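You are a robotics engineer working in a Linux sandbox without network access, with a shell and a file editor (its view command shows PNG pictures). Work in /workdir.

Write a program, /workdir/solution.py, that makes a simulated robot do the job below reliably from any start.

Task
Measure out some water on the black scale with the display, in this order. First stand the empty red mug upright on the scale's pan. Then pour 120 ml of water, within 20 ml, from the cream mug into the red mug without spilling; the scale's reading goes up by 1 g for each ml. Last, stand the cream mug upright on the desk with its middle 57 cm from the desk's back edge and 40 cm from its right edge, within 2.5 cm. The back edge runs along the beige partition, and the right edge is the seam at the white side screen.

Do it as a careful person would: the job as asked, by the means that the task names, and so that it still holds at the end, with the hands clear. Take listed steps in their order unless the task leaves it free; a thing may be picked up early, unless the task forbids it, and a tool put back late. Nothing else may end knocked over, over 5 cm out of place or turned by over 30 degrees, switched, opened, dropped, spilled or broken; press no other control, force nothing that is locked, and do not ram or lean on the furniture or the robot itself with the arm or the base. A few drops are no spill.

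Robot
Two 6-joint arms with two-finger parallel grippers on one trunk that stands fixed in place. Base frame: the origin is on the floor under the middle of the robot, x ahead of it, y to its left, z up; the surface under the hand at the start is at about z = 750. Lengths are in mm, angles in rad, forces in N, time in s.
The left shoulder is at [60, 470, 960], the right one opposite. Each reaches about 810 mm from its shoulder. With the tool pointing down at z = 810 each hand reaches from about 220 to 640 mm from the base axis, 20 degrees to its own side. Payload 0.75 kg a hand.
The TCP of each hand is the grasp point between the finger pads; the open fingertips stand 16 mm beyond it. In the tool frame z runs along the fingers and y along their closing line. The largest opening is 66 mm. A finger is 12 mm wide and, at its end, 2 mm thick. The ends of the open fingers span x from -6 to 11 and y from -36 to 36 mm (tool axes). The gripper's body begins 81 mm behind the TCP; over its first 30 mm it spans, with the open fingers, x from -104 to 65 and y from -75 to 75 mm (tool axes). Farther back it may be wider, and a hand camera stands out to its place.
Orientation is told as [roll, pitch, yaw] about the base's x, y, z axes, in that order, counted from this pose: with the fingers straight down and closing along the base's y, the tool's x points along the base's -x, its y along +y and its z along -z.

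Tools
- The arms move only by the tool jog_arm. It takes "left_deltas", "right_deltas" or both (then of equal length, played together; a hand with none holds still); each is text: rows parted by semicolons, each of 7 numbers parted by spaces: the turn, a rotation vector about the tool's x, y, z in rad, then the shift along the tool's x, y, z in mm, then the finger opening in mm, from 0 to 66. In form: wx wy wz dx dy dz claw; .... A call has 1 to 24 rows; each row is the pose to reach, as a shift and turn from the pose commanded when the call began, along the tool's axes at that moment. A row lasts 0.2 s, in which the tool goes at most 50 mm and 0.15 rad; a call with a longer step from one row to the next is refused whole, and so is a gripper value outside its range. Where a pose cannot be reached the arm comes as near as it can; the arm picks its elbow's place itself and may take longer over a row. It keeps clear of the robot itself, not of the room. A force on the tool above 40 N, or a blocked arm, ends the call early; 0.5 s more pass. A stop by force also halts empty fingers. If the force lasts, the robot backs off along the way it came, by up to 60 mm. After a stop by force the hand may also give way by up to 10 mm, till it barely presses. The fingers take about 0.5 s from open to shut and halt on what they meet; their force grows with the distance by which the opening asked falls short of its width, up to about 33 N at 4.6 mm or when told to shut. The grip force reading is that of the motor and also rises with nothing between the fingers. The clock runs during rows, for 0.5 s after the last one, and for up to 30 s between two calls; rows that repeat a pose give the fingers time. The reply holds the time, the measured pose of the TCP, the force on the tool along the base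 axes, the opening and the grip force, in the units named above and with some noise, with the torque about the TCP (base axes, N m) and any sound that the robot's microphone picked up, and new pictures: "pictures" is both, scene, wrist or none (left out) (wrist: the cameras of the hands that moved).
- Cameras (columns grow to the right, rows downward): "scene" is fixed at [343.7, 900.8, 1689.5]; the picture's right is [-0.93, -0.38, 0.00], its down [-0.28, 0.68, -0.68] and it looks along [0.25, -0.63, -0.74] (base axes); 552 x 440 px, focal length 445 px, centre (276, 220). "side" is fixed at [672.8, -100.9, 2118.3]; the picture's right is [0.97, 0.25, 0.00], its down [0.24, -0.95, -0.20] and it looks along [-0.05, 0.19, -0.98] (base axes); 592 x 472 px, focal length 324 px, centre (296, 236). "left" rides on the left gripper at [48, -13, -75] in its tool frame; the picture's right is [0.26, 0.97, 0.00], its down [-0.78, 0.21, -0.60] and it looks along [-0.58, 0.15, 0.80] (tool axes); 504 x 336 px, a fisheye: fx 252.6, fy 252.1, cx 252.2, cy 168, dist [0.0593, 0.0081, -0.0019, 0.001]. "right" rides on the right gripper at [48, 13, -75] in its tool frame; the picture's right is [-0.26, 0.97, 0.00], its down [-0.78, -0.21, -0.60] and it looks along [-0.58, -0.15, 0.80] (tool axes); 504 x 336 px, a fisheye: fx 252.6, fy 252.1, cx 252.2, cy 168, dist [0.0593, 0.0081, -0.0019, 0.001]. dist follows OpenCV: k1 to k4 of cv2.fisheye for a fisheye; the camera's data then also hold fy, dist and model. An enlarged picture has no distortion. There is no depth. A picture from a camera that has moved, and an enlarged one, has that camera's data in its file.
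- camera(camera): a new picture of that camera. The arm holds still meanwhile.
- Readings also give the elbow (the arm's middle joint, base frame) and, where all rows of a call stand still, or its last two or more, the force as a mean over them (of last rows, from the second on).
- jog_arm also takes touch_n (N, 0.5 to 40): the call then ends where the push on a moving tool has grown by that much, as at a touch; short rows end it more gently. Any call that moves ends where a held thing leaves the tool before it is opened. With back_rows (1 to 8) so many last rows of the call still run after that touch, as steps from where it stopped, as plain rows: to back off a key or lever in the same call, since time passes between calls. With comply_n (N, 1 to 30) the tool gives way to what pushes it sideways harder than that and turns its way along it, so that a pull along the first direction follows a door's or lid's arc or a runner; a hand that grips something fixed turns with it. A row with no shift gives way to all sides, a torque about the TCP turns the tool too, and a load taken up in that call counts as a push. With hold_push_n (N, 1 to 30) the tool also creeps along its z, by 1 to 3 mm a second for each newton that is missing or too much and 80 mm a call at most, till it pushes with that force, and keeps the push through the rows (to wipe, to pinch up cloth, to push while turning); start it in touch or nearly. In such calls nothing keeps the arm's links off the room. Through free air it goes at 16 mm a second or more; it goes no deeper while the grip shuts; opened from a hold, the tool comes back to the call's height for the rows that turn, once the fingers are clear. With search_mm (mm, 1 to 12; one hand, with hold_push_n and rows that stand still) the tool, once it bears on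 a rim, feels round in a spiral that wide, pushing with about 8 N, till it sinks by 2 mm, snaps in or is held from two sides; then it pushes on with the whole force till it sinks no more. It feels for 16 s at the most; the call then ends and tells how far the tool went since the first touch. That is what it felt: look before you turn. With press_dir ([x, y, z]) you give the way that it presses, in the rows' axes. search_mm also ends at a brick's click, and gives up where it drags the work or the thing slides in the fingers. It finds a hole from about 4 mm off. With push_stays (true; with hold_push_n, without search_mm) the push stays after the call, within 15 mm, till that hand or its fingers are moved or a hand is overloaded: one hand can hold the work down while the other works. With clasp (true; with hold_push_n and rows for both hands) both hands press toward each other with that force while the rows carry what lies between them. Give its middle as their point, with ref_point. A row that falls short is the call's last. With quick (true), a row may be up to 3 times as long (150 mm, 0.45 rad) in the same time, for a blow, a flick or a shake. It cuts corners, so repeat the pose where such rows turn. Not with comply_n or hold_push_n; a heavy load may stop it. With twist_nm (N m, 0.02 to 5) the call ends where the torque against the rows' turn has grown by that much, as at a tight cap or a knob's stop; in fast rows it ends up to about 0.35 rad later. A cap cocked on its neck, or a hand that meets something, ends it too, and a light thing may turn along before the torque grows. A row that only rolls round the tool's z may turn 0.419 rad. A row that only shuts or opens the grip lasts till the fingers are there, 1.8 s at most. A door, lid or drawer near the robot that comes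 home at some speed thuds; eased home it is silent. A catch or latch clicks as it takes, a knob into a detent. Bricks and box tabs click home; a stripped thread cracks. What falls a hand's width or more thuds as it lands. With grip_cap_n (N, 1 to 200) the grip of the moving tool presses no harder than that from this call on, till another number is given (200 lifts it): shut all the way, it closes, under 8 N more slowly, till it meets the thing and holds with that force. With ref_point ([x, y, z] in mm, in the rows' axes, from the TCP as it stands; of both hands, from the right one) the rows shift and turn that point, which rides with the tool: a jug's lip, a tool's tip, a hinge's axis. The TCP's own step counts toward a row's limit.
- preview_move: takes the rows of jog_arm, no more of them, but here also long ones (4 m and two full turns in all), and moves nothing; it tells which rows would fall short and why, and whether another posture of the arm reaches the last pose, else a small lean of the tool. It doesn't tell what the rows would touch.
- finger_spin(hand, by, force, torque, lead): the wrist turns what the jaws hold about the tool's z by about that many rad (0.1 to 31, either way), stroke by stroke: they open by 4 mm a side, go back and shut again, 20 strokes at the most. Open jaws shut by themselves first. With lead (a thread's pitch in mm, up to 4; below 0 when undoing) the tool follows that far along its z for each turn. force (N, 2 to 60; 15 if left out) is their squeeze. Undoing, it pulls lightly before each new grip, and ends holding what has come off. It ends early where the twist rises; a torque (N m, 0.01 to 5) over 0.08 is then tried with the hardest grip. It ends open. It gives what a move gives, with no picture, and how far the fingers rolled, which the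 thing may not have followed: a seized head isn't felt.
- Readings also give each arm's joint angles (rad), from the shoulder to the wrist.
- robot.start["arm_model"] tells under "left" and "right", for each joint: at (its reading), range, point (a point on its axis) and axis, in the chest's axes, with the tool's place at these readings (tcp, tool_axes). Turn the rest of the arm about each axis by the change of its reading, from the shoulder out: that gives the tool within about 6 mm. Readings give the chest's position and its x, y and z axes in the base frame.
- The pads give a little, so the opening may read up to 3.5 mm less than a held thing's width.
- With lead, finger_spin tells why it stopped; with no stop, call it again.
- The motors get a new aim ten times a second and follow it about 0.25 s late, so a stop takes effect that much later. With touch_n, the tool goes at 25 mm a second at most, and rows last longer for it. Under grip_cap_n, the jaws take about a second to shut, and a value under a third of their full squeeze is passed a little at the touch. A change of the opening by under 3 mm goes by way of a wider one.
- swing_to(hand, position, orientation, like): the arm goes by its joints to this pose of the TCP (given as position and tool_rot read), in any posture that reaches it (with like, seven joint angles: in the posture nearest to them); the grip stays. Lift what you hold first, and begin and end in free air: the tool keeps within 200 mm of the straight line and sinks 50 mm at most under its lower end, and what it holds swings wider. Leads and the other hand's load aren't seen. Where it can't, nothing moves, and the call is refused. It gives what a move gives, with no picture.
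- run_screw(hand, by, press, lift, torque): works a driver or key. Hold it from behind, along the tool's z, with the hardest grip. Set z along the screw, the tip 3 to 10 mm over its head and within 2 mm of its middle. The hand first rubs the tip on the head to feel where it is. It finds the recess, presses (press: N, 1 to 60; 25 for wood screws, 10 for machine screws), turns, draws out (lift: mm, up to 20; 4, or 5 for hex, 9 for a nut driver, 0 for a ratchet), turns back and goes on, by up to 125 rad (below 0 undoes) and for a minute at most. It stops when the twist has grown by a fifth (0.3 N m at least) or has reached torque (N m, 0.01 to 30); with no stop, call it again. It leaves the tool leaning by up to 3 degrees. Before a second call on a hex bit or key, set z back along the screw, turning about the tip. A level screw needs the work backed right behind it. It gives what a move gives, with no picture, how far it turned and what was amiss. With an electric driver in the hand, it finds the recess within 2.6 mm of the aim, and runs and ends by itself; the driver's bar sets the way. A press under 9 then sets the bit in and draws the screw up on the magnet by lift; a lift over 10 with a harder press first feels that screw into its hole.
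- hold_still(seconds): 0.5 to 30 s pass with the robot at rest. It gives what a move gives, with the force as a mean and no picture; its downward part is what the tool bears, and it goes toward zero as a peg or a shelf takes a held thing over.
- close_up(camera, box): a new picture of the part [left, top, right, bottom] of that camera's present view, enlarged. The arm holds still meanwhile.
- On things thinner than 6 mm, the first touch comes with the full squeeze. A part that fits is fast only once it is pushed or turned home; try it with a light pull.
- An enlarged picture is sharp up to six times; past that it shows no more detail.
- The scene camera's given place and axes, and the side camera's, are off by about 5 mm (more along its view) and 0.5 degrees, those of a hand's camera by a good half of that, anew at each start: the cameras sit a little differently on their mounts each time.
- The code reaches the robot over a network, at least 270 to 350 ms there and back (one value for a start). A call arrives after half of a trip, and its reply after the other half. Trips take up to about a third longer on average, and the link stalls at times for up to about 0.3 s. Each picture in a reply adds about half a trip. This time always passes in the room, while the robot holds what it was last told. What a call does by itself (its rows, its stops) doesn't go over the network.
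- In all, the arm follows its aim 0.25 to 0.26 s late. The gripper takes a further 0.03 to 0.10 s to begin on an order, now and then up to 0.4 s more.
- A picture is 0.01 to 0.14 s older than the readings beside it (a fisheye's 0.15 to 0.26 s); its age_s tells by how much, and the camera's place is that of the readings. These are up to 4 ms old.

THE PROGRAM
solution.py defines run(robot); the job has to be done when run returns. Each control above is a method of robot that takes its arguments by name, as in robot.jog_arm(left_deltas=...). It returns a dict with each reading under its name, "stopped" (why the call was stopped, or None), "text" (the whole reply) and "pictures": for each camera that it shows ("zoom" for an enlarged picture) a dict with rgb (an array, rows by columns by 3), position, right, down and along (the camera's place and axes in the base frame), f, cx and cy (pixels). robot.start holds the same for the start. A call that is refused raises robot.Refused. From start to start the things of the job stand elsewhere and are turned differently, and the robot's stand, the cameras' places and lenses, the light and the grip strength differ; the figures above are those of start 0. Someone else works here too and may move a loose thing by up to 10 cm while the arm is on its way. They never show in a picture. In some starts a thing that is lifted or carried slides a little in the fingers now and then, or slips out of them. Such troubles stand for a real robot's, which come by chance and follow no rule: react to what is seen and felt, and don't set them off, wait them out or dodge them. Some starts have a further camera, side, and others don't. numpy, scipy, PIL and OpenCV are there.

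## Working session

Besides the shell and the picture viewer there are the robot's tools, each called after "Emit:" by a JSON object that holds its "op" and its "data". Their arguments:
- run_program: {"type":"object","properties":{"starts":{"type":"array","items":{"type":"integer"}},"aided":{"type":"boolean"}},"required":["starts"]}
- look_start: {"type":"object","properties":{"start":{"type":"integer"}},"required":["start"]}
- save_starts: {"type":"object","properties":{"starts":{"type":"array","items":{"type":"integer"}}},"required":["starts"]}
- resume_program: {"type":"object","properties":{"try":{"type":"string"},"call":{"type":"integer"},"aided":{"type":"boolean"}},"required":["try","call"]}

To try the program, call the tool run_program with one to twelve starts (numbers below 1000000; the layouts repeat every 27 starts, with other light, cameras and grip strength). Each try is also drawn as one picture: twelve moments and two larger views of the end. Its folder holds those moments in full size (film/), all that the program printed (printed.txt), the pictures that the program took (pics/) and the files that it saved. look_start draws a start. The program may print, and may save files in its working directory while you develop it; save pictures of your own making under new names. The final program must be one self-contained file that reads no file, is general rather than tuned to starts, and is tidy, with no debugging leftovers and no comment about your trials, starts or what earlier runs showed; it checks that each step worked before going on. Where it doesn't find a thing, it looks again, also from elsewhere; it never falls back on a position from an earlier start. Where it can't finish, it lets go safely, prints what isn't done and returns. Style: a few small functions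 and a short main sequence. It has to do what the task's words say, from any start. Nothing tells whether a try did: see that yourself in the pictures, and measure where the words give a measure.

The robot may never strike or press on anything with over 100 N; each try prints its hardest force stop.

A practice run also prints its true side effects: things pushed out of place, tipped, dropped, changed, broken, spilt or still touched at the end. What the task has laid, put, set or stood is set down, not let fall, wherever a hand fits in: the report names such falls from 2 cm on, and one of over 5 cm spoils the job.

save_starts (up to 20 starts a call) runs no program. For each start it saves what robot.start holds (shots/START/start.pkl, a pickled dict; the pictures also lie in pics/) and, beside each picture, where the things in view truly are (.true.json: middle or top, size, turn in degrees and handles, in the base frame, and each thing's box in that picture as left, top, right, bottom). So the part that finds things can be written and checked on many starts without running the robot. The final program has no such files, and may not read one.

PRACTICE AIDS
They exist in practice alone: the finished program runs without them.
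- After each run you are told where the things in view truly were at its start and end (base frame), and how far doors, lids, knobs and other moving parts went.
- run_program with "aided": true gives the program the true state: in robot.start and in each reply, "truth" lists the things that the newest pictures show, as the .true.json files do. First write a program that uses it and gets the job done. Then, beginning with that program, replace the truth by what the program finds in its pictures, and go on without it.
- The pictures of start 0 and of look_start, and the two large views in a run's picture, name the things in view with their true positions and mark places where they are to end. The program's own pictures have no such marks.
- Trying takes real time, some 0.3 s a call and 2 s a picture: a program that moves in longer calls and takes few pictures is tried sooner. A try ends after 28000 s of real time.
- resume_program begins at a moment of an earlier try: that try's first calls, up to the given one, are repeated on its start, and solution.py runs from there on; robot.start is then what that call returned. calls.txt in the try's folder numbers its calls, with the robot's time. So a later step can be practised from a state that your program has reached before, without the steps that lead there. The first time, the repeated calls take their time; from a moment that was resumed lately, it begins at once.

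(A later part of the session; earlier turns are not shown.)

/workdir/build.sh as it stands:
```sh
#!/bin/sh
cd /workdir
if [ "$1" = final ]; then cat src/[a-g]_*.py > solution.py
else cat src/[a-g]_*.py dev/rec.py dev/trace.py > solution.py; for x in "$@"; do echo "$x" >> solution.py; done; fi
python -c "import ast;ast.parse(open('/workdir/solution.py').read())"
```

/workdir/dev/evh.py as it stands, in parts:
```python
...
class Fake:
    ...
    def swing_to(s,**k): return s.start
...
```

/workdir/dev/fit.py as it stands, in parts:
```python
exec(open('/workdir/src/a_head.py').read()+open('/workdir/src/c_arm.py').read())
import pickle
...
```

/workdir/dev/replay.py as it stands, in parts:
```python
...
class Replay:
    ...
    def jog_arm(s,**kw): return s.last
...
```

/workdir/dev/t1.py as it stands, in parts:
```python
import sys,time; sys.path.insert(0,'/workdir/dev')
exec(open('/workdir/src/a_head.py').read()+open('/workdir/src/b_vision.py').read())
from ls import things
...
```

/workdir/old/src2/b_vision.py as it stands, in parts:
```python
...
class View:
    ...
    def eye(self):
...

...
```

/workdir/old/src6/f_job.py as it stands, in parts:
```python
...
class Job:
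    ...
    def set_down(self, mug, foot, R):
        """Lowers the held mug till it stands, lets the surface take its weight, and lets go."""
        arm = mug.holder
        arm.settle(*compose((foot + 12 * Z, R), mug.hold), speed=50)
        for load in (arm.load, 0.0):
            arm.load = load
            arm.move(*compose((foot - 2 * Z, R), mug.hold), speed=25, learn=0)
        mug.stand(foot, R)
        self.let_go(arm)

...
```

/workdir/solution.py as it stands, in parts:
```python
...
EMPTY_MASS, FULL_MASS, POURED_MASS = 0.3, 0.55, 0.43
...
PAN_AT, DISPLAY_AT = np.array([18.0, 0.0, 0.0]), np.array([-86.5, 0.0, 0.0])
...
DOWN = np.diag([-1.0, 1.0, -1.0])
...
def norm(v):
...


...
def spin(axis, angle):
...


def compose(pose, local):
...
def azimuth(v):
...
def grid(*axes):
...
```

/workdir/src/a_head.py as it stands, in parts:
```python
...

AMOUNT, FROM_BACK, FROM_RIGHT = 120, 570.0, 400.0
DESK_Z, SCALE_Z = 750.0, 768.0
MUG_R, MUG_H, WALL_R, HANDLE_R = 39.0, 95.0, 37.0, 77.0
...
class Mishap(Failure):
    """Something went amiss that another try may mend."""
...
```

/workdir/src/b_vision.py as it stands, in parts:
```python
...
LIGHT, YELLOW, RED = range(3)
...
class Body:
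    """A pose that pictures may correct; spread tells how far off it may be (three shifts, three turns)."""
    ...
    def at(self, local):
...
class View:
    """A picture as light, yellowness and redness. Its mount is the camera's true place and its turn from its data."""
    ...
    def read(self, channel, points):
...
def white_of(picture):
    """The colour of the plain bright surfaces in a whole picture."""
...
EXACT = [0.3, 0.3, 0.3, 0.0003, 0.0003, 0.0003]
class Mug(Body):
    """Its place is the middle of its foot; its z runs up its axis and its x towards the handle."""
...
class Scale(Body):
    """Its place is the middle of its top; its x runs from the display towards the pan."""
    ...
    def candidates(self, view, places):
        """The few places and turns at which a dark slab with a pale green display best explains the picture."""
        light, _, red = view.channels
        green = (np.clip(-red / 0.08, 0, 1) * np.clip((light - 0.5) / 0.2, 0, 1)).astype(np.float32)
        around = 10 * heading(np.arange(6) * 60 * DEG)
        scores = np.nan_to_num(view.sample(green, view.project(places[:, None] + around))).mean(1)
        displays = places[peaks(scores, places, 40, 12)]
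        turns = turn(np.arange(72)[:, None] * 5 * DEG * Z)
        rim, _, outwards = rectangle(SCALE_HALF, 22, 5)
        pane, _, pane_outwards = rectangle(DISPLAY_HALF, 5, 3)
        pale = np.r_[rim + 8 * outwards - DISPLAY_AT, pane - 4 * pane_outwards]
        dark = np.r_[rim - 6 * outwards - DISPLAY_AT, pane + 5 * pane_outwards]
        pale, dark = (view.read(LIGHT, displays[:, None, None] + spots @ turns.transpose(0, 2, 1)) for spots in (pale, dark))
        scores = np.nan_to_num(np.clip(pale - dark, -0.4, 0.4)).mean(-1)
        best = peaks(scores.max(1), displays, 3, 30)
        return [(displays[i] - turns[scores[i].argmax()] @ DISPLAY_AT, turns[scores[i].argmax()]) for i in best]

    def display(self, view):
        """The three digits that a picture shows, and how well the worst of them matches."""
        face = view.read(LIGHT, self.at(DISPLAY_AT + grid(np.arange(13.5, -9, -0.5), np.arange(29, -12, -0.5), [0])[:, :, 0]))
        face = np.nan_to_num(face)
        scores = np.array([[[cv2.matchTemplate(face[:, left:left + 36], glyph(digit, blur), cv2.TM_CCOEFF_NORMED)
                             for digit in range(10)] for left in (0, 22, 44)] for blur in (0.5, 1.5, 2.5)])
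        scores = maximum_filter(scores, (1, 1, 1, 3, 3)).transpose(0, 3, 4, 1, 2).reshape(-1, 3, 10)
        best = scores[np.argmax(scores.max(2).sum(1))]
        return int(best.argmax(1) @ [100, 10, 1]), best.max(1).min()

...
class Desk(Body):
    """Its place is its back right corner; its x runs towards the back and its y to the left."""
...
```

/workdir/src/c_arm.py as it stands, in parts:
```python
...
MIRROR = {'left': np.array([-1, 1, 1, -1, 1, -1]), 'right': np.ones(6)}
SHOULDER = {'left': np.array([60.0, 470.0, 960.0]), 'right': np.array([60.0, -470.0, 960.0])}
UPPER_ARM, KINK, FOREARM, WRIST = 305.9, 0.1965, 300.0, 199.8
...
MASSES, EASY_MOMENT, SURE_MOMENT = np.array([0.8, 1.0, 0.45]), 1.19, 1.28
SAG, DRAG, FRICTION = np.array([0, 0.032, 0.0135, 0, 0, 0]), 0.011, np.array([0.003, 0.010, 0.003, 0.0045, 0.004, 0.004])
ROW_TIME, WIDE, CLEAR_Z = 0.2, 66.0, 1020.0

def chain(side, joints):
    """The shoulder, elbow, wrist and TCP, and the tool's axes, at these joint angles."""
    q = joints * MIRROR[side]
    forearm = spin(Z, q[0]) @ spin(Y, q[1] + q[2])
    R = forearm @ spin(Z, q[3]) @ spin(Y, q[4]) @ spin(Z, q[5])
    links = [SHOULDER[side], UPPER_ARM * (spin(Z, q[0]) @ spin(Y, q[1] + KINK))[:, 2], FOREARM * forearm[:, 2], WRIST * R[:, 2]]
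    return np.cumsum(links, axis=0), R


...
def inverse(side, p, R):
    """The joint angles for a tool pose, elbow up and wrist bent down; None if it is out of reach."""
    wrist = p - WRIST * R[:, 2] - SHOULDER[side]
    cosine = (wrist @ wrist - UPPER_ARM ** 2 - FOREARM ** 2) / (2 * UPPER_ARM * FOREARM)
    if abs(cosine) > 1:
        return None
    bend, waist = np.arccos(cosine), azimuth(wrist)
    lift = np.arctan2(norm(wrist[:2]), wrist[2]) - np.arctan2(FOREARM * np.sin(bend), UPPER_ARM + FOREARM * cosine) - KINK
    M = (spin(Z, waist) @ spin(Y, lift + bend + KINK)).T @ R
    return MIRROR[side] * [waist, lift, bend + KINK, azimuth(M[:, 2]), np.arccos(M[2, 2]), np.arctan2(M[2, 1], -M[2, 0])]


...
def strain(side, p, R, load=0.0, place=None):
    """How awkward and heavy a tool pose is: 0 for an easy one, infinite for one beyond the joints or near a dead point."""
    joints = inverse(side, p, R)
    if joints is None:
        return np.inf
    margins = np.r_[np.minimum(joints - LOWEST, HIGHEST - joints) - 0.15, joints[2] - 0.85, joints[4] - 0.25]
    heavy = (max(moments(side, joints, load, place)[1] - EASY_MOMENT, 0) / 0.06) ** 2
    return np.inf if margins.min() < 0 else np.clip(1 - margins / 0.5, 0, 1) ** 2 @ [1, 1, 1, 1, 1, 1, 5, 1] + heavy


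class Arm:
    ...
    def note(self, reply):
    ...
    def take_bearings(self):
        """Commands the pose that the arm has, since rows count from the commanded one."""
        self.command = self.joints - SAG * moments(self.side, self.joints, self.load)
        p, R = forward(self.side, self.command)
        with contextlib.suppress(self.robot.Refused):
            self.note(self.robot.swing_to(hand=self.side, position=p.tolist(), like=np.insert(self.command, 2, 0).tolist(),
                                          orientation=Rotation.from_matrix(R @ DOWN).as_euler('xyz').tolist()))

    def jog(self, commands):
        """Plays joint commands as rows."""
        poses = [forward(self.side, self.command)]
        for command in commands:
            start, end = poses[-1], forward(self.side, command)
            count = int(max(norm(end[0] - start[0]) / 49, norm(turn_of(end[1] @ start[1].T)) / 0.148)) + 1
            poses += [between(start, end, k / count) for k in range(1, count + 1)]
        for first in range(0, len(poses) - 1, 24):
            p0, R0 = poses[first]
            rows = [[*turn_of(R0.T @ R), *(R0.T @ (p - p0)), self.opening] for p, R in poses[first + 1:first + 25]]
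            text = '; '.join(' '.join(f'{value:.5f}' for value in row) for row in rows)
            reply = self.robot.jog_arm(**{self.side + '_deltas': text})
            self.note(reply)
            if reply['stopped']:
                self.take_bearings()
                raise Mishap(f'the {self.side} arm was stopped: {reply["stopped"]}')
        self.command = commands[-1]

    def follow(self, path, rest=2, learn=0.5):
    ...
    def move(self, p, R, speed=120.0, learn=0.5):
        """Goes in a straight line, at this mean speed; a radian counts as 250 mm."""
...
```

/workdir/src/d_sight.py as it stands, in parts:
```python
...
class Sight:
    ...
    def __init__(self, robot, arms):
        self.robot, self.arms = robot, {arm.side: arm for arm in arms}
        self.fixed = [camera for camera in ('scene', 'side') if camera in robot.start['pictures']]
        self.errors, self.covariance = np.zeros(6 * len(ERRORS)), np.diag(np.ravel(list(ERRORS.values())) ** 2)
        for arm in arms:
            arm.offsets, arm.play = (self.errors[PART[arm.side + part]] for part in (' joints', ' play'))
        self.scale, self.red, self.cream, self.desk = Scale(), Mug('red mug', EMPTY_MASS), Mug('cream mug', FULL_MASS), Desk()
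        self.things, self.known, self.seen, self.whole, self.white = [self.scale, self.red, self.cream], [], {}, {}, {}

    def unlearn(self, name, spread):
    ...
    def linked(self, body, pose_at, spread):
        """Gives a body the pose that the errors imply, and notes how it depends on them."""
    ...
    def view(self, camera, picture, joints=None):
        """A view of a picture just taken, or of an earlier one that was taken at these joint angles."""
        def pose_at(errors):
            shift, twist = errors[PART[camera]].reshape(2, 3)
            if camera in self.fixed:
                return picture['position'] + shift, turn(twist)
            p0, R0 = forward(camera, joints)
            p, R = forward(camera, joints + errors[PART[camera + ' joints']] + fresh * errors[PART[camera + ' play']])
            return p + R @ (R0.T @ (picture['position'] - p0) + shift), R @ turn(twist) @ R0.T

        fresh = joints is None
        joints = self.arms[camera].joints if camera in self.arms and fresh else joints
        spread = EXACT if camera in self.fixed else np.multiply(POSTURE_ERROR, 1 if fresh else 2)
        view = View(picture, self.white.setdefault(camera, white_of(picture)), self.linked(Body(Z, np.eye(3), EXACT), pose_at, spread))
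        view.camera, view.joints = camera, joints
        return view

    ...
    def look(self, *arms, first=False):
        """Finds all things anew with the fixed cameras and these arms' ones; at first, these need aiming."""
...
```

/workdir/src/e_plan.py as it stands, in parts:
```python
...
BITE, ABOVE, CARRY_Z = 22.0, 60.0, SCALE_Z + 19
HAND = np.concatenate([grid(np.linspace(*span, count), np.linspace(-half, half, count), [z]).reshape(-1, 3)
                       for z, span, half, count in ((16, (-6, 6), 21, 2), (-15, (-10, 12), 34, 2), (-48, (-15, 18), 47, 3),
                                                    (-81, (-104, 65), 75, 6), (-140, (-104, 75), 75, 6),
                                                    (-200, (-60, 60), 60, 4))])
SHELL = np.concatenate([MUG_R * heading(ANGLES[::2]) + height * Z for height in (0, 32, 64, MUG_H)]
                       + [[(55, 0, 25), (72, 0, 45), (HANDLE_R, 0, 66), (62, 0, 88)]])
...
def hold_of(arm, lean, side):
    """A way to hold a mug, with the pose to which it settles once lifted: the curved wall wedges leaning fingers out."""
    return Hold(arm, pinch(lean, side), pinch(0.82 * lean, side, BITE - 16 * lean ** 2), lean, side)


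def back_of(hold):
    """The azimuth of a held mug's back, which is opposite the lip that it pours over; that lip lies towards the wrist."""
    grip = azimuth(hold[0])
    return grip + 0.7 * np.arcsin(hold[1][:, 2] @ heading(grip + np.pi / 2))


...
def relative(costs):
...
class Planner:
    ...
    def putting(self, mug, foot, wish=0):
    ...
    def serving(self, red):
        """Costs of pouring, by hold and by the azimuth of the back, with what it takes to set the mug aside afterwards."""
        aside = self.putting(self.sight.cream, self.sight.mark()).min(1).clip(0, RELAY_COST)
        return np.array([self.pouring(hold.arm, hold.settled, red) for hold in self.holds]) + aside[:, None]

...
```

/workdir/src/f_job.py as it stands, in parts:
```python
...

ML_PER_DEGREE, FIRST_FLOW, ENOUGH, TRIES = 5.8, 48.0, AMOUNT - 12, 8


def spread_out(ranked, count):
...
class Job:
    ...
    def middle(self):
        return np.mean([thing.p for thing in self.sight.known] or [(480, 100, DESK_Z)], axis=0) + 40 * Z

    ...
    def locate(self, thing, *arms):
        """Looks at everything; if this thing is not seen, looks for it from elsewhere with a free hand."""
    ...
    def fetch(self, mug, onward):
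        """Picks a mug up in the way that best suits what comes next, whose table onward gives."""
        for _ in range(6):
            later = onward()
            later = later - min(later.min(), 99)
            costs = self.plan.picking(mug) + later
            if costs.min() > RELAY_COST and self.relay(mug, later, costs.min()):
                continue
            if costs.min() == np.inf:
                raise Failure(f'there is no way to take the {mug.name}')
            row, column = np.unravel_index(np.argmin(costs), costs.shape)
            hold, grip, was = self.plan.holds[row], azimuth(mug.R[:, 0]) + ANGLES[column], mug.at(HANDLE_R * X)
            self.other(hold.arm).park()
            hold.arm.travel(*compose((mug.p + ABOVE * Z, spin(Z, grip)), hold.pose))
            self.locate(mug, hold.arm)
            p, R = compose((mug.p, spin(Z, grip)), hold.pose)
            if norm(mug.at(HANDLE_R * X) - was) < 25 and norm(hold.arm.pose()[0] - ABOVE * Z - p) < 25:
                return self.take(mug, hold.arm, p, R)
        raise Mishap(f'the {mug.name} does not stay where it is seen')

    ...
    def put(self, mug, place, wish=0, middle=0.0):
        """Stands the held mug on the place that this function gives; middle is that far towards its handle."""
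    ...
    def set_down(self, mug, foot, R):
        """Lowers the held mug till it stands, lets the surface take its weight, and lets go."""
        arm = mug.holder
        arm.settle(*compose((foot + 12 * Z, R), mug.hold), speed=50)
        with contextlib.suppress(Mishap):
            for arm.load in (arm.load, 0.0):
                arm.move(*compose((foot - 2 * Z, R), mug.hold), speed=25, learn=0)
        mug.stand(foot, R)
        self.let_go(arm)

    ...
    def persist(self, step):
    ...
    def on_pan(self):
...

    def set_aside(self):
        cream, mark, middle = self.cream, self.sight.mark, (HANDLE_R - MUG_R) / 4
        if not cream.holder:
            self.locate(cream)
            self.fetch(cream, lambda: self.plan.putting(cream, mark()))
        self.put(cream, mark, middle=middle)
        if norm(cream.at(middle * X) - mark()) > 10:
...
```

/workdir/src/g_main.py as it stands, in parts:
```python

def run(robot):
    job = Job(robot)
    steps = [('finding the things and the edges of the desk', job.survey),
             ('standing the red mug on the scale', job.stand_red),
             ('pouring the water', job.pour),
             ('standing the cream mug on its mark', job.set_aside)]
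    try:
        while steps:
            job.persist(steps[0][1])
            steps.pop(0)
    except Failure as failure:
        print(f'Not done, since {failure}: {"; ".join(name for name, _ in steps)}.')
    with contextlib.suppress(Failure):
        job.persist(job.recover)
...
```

```bash
cd /workdir; python - <<'E'
def sub(f,a,b):
    f='src/'+f; s=open(f).read(); assert s.count(a)==1,(f,a,s.count(a)); open(f,'w').write(s.replace(a,b))
v,c,d,p,j='b_vision.py','c_arm.py','d_sight.py','e_plan.py','f_job.py'
sub(v,"""        pale, dark = (view.read(LIGHT, displays[:, None, None] + spots @ turns.transpose(0, 2, 1)) for spots in (pale, dark))
""","""        pale, dark = (view.read(LIGHT, displays[:, None, None] + spots @ turns.transpose(0, 2, 1))
                      for spots in (pale, dark))
""")
sub(v,"""        face = view.read(LIGHT, self.at(DISPLAY_AT + grid(np.arange(13.5, -9, -0.5), np.arange(29, -12, -0.5), [0])[:, :, 0]))
        face = np.nan_to_num(face)
""","""        spots = grid(np.arange(13.5, -9, -0.5), np.arange(29, -12, -0.5), [0])[:, :, 0]
        face = np.nan_to_num(view.read(LIGHT, self.at(DISPLAY_AT + spots)))
""")
sub(c,"""SAG, DRAG, FRICTION = np.array([0, 0.032, 0.0135, 0, 0, 0]), 0.011, np.array([0.003, 0.010, 0.003, 0.0045, 0.004, 0.004])
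""","""SAG, DRAG = np.array([0, 0.032, 0.0135, 0, 0, 0]), 0.011
FRICTION = np.array([0.003, 0.010, 0.003, 0.0045, 0.004, 0.004])
""")
sub(c,"""    links = [SHOULDER[side], UPPER_ARM * (spin(Z, q[0]) @ spin(Y, q[1] + KINK))[:, 2], FOREARM * forearm[:, 2], WRIST * R[:, 2]]
    return np.cumsum(links, axis=0), R
""","""    links = [SHOULDER[side], UPPER_ARM * upper_arm[:, 2], FOREARM * forearm[:, 2], WRIST * R[:, 2]]
    return np.cumsum(links, axis=0), R
""")
sub(c,"""    forearm = spin(Z, q[0]) @ spin(Y, q[1] + q[2])
""","""    upper_arm, forearm = (spin(Z, q[0]) @ spin(Y, q[1] + bend) for bend in (KINK, q[2]))
""")
sub(c,"""    lift = np.arctan2(norm(wrist[:2]), wrist[2]) - np.arctan2(FOREARM * np.sin(bend), UPPER_ARM + FOREARM * cosine) - KINK
    M = (spin(Z, waist) @ spin(Y, lift + bend + KINK)).T @ R
    return MIRROR[side] * [waist, lift, bend + KINK, azimuth(M[:, 2]), np.arccos(M[2, 2]), np.arctan2(M[2, 1], -M[2, 0])]
""","""    slope = np.arctan2(norm(wrist[:2]), wrist[2]) - np.arctan2(FOREARM * np.sin(bend), UPPER_ARM + FOREARM * cosine)
    M = (spin(Z, waist) @ spin(Y, slope + bend)).T @ R
    hand = azimuth(M[:, 2]), np.arccos(M[2, 2]), np.arctan2(M[2, 1], -M[2, 0])
    return MIRROR[side] * [waist, slope - KINK, bend + KINK, *hand]
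""")
sub(c,'''"""How awkward and heavy a tool pose is: 0 for an easy one, infinite for one beyond the joints or near a dead point."""''','''"""How awkward and heavy a tool pose is: 0 if easy, infinite if beyond the joints or near a dead point."""''')
sub(c,"""        with contextlib.suppress(self.robot.Refused):
            self.note(self.robot.swing_to(hand=self.side, position=p.tolist(), like=np.insert(self.command, 2, 0).tolist(),
                                          orientation=Rotation.from_matrix(R @ DOWN).as_euler('xyz').tolist()))
""","""        angles, like = Rotation.from_matrix(R @ DOWN).as_euler('xyz').tolist(), np.insert(self.command, 2, 0).tolist()
        with contextlib.suppress(self.robot.Refused):
            self.note(self.robot.swing_to(hand=self.side, position=p.tolist(), orientation=angles, like=like))
""")
sub(d,"""        self.scale, self.red, self.cream, self.desk = Scale(), Mug('red mug', EMPTY_MASS), Mug('cream mug', FULL_MASS), Desk()
        self.things, self.known, self.seen, self.whole, self.white = [self.scale, self.red, self.cream], [], {}, {}, {}
""","""        self.things = self.scale, self.red, self.cream = Scale(), Mug('red mug', EMPTY_MASS), Mug('cream mug', FULL_MASS)
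        self.desk, self.known, self.seen, self.whole, self.white = Desk(), [], {}, {}, {}
""".replace("        self.things = self.scale, self.red, self.cream = Scale(), Mug('red mug', EMPTY_MASS), Mug('cream mug', FULL_MASS)\n        self.desk, self.known, self.seen, self.whole, self.white = Desk(), [], {}, {}, {}\n","        self.things = [Scale(), Mug('red mug', EMPTY_MASS), Mug('cream mug', FULL_MASS)]\n        self.scale, self.red, self.cream = self.things\n        self.desk, self.known, self.seen, self.whole, self.white = Desk(), [], {}, {}, {}\n"))
sub(d,"""        view = View(picture, self.white.setdefault(camera, white_of(picture)), self.linked(Body(Z, np.eye(3), EXACT), pose_at, spread))
""","""        mount = self.linked(Body(Z, np.eye(3), EXACT), pose_at, spread)
        view = View(picture, self.white.setdefault(camera, white_of(picture)), mount)
""")
sub(p,"""HAND = np.concatenate([grid(np.linspace(*span, count), np.linspace(-half, half, count), [z]).reshape(-1, 3)
                       for z, span, half, count in ((16, (-6, 6), 21, 2), (-15, (-10, 12), 34, 2), (-48, (-15, 18), 47, 3),
                                                    (-81, (-104, 65), 75, 6), (-140, (-104, 75), 75, 6),
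                                                    (-200, (-60, 60), 60, 4))])
""","""HAND_SLICES = ((16, (-6, 6), 21, 2), (-15, (-10, 12), 34, 2), (-48, (-15, 18), 47, 3),
               (-81, (-104, 65), 75, 6), (-140, (-104, 75), 75, 6), (-200, (-60, 60), 60, 4))
HAND = np.concatenate([grid(np.linspace(*span, count), np.linspace(-half, half, count), [z]).reshape(-1, 3)
                       for z, span, half, count in HAND_SLICES])
""")
sub(p,'''"""A way to hold a mug, with the pose to which it settles once lifted: the curved wall wedges leaning fingers out."""''','''"""A way to hold a mug, with the pose that it settles to once lifted, as the wall wedges leaning fingers out."""''')
sub(p,'''"""The azimuth of a held mug's back, which is opposite the lip that it pours over; that lip lies towards the wrist."""''','''"""The azimuth of a held mug's back; the lip that it pours over is opposite, and lies towards the wrist."""''')
sub(p,'''"""Costs of pouring, by hold and by the azimuth of the back, with what it takes to set the mug aside afterwards."""''','''"""Costs of pouring and of setting the mug aside afterwards, by hold and by the azimuth of the back."""''')
sub(j,"""            later = onward()
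            later = later - min(later.min(), 99)
""","""            later = onward()
            later = relative(later) if later.min() < np.inf else later
""")
sub(j,"""            for arm.load in (arm.load, 0.0):
                arm.move(*compose((foot - 2 * Z, R), mug.hold), speed=25, learn=0)
""","""            for load in (arm.load, 0.0):
                arm.load = load
                arm.move(*compose((foot - 2 * Z, R), mug.hold), speed=25, learn=0)
""")
E
awk 'length>120{print FILENAME":"FNR": "$0}' src/*.py; head -c 200 src/f_job.py | cat -A | head -4; tail -c 100 src/e_plan.py | cat -A | tail -3;  ./build.sh final; grep -n -B3 -A1 "^# ---" solution.py | head -70
```

```text
src/f_job.py:141:         """Lifts a mug a little; if it is too far out for the shoulder to raise, first draws it nearer along the desk."""
$
$
# ---------------------------------------------------------------- the job$
$
 found.append((cost + 6 * hidden, (p, R)))$
        return sorted(found, key=lambda entry: entry[0])$
35-    """Something went amiss that another try may mend."""
36-
37-
38:# ---------------------------------------------------------------- geometry
39-
--
82-    return np.stack(np.meshgrid(*axes, indexing='ij'), -1).astype(float)
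83-
84-
85:# ---------------------------------------------------------------- fitting models to pictures
86-
--
244-    return found
245-
246-
247:# ---------------------------------------------------------------- the things
248-
--
483-        self.place(self.at(offsets[best] * Y), self.R, EXACT)
484-        return scores[best] / (2 + scores[np.abs(offsets - offsets[best]) > 20].max())
485-
486:# ---------------------------------------------------------------- the arms
487-
--
692-        return sorted(found, key=lambda entry: entry[0])
693-
694-
695:# ---------------------------------------------------------------- looking
696-
--
872-        return None
873-
874-
875:# ---------------------------------------------------------------- planning
876-
--
1064-        return sorted(found, key=lambda entry: entry[0])
1065-
1066-
1067:# ---------------------------------------------------------------- the job
1068-
```

```bash
cd /workdir; python - <<'E'
def sub(f,a,b):
    f='src/'+f; s=open(f).read(); assert s.count(a)==1,(f,a,s.count(a)); open(f,'w').write(s.replace(a,b))
h,v,c,d,p,j='a_head.py','b_vision.py','c_arm.py','d_sight.py','e_plan.py','f_job.py'
s=open('src/c_arm.py').read(); open('src/c_arm.py','w').write('\n\n'+s.lstrip('\n'))
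sub(j,'''"""Lifts a mug a little; if it is too far out for the shoulder to raise, first draws it nearer along the desk."""''','''"""Lifts a mug a little; one that is too far out for the shoulder is first drawn nearer along the desk."""''')
sub(d,"        self.desk, self.known, self.seen, self.whole, self.white = Desk(), [], {}, {}, {}\n","        self.desk, self.known, self.seen, self.white, self.whole = Desk(), [], {}, {}, dict(robot.start['pictures'])\n")
sub(c,"""            reply = self.robot.jog_arm(**{self.side + '_deltas': text})
            self.note(reply)
            if reply['stopped']:
                self.take_bearings()
                raise Mishap(f'the {self.side} arm was stopped: {reply["stopped"]}')
        self.command = commands[-1]
""","""            self.play_rows('; '.join(' '.join(f'{value:.5f}' for value in row) for row in rows))
        self.command = commands[-1]

    def play_rows(self, text):
        try:
            reply = self.robot.jog_arm(**{self.side + '_deltas': text})
            self.note(reply)
            trouble = reply['stopped']
        except self.robot.Refused as refusal:
            trouble = str(refusal)
        if trouble:
            self.take_bearings()
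            raise Mishap(f'the {self.side} arm did not get there ({trouble})')
""")
sub(c,"""            text = '; '.join(' '.join(f'{value:.5f}' for value in row) for row in rows)
""","")
sub(h,"AMOUNT, FROM_BACK, FROM_RIGHT = 120, 570.0, 400.0","AMOUNT, AMOUNT_SLACK = 120, 20\nFROM_BACK, FROM_RIGHT, MARK_SLACK = 570.0, 400.0, 25.0")
sub(j,"ML_PER_DEGREE, FIRST_FLOW, ENOUGH, TRIES = 5.8, 48.0, AMOUNT - 12, 8\n","ML_PER_DEGREE, FIRST_FLOW, ENOUGH, TRIES = 5.8, 48.0, AMOUNT - 12, 8\nWORKSPACE, MUG_MIDDLE = np.array([480, 100, DESK_Z]), (HANDLE_R - MUG_R) / 4\n")
sub(j,"or [(480, 100, DESK_Z)], axis=0)","or [WORKSPACE], axis=0)")
s=open('src/f_job.py').read(); a=s.index("    def set_aside(self):")
s=s[:a]+'''    def off_mark(self):
        return norm(self.cream.at(MUG_MIDDLE * X) - self.sight.mark())

    def set_aside(self):
        cream, mark = self.cream, self.sight.mark
        if not cream.holder:
            self.locate(cream)
            self.fetch(cream, lambda: self.plan.putting(cream, mark()))
        self.put(cream, mark, middle=MUG_MIDDLE)
        if self.off_mark() > 0.4 * MARK_SLACK:
            raise Mishap('the cream mug does not stand on its mark')

    def report(self):
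        """Looks at the result, and prints for each part of the job whether it is done."""
        self.sight.look()
        standing = {mug: self.sight.seen[mug] and not mug.holder for mug in (self.red, self.cream)}
        parts = {'standing the red mug on the scale': standing[self.red] and self.on_pan(),
                 f'pouring {AMOUNT} ml ({self.poured} ml weighed)': abs(self.poured - AMOUNT) <= AMOUNT_SLACK,
                 'standing the cream mug on its mark': standing[self.cream] and self.off_mark() < MARK_SLACK}
        for part, done in parts.items():
            print(f'{"Done" if done else "Not done"}: {part}.')
'''
open('src/f_job.py','w').write(s)
open('src/g_main.py','w').write('''

def run(robot):
    job = Job(robot)
    try:
        for step in (job.survey, job.stand_red, job.pour, job.set_aside):
            job.persist(step)
    except Failure as failure:
        print(f'Giving up, since {failure}.')
    with contextlib.suppress(Failure):
        job.persist(job.recover)
    job.report()
''')
E
cat dev/rec.py; awk 'length>120{print FILENAME":"FNR": "$0}' src/*.py; ./build.sh "DROP_SIDE=True"; cd dev; python t5.py 0 19 | cut -c1-250
```

```text
# ---- development only: records the replies
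import pickle as _pickle, zlib as _zlib
np.set_printoptions(precision=1, suppress=True, linewidth=220)
class Recorder:
    def __init__(self, robot, drop_side=False):
        self.robot, self.Refused, self.log = robot, robot.Refused, []
        self.start = dict(robot.start)
        if drop_side: self.start['pictures'] = {k: v for k, v in robot.start['pictures'].items() if k != 'side'}
        self.log.append(('start', {}, self.start)); self.truth = {}; self.t = 0
    def __getattr__(self, name):
        def call(**kw):
            try: r = getattr(self.robot, name)(**kw)
            except self.Refused as e:
                self.log.append((name, kw, str(e))); print('   REFUSED', name, e); raise
            self.log.append((name, kw, r)); self.t = r.get('t', self.t)
            if r.get('stopped') or r.get('sound'): print('   STOP/SOUND', len(self.log) - 1, r.get('stopped'), r.get('sound'))
            return r
        return call
    def save(self):
        _pickle.dump(self.log, open('log.pkl', 'wb'))
0 R 2.4+3.1 l lean45 s-1 γ-160 M0.97/e1.83 | ~ e0.97 M1.27 g132~ | put [651. 146.] 3.2 h20 M1.28/e0.99 | C 2.7+2.5 r lean38 s1 γ-90 M1.32/e1.39 | ~ e1.24 M1.33 g98~ | put [403.  -7.] 0.1 h-90 M1.23/e1.51 | RELAYED | C 2.4+8.9 l lean45 s-1 γ-100 M1.24
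19 R 0.2+0.0 l lean0 s1 γ-140 M0.82/e1.91 | ~ e1.88 M0.80 g60~ | put [385. 320.] 0.1 h170 M0.78/e1.93 | C 7.2+0.1 l lean45 s-1 γ-70 M1.38/e1.27 | pour 0.6 g-90 M0.77/e2.20 M0.54/e2.50 M0.61/e2.61 out 1.0 | ~ e1.11 M1.39 g27~ | ~ e1.81 M0.97 g27~ | pu
```

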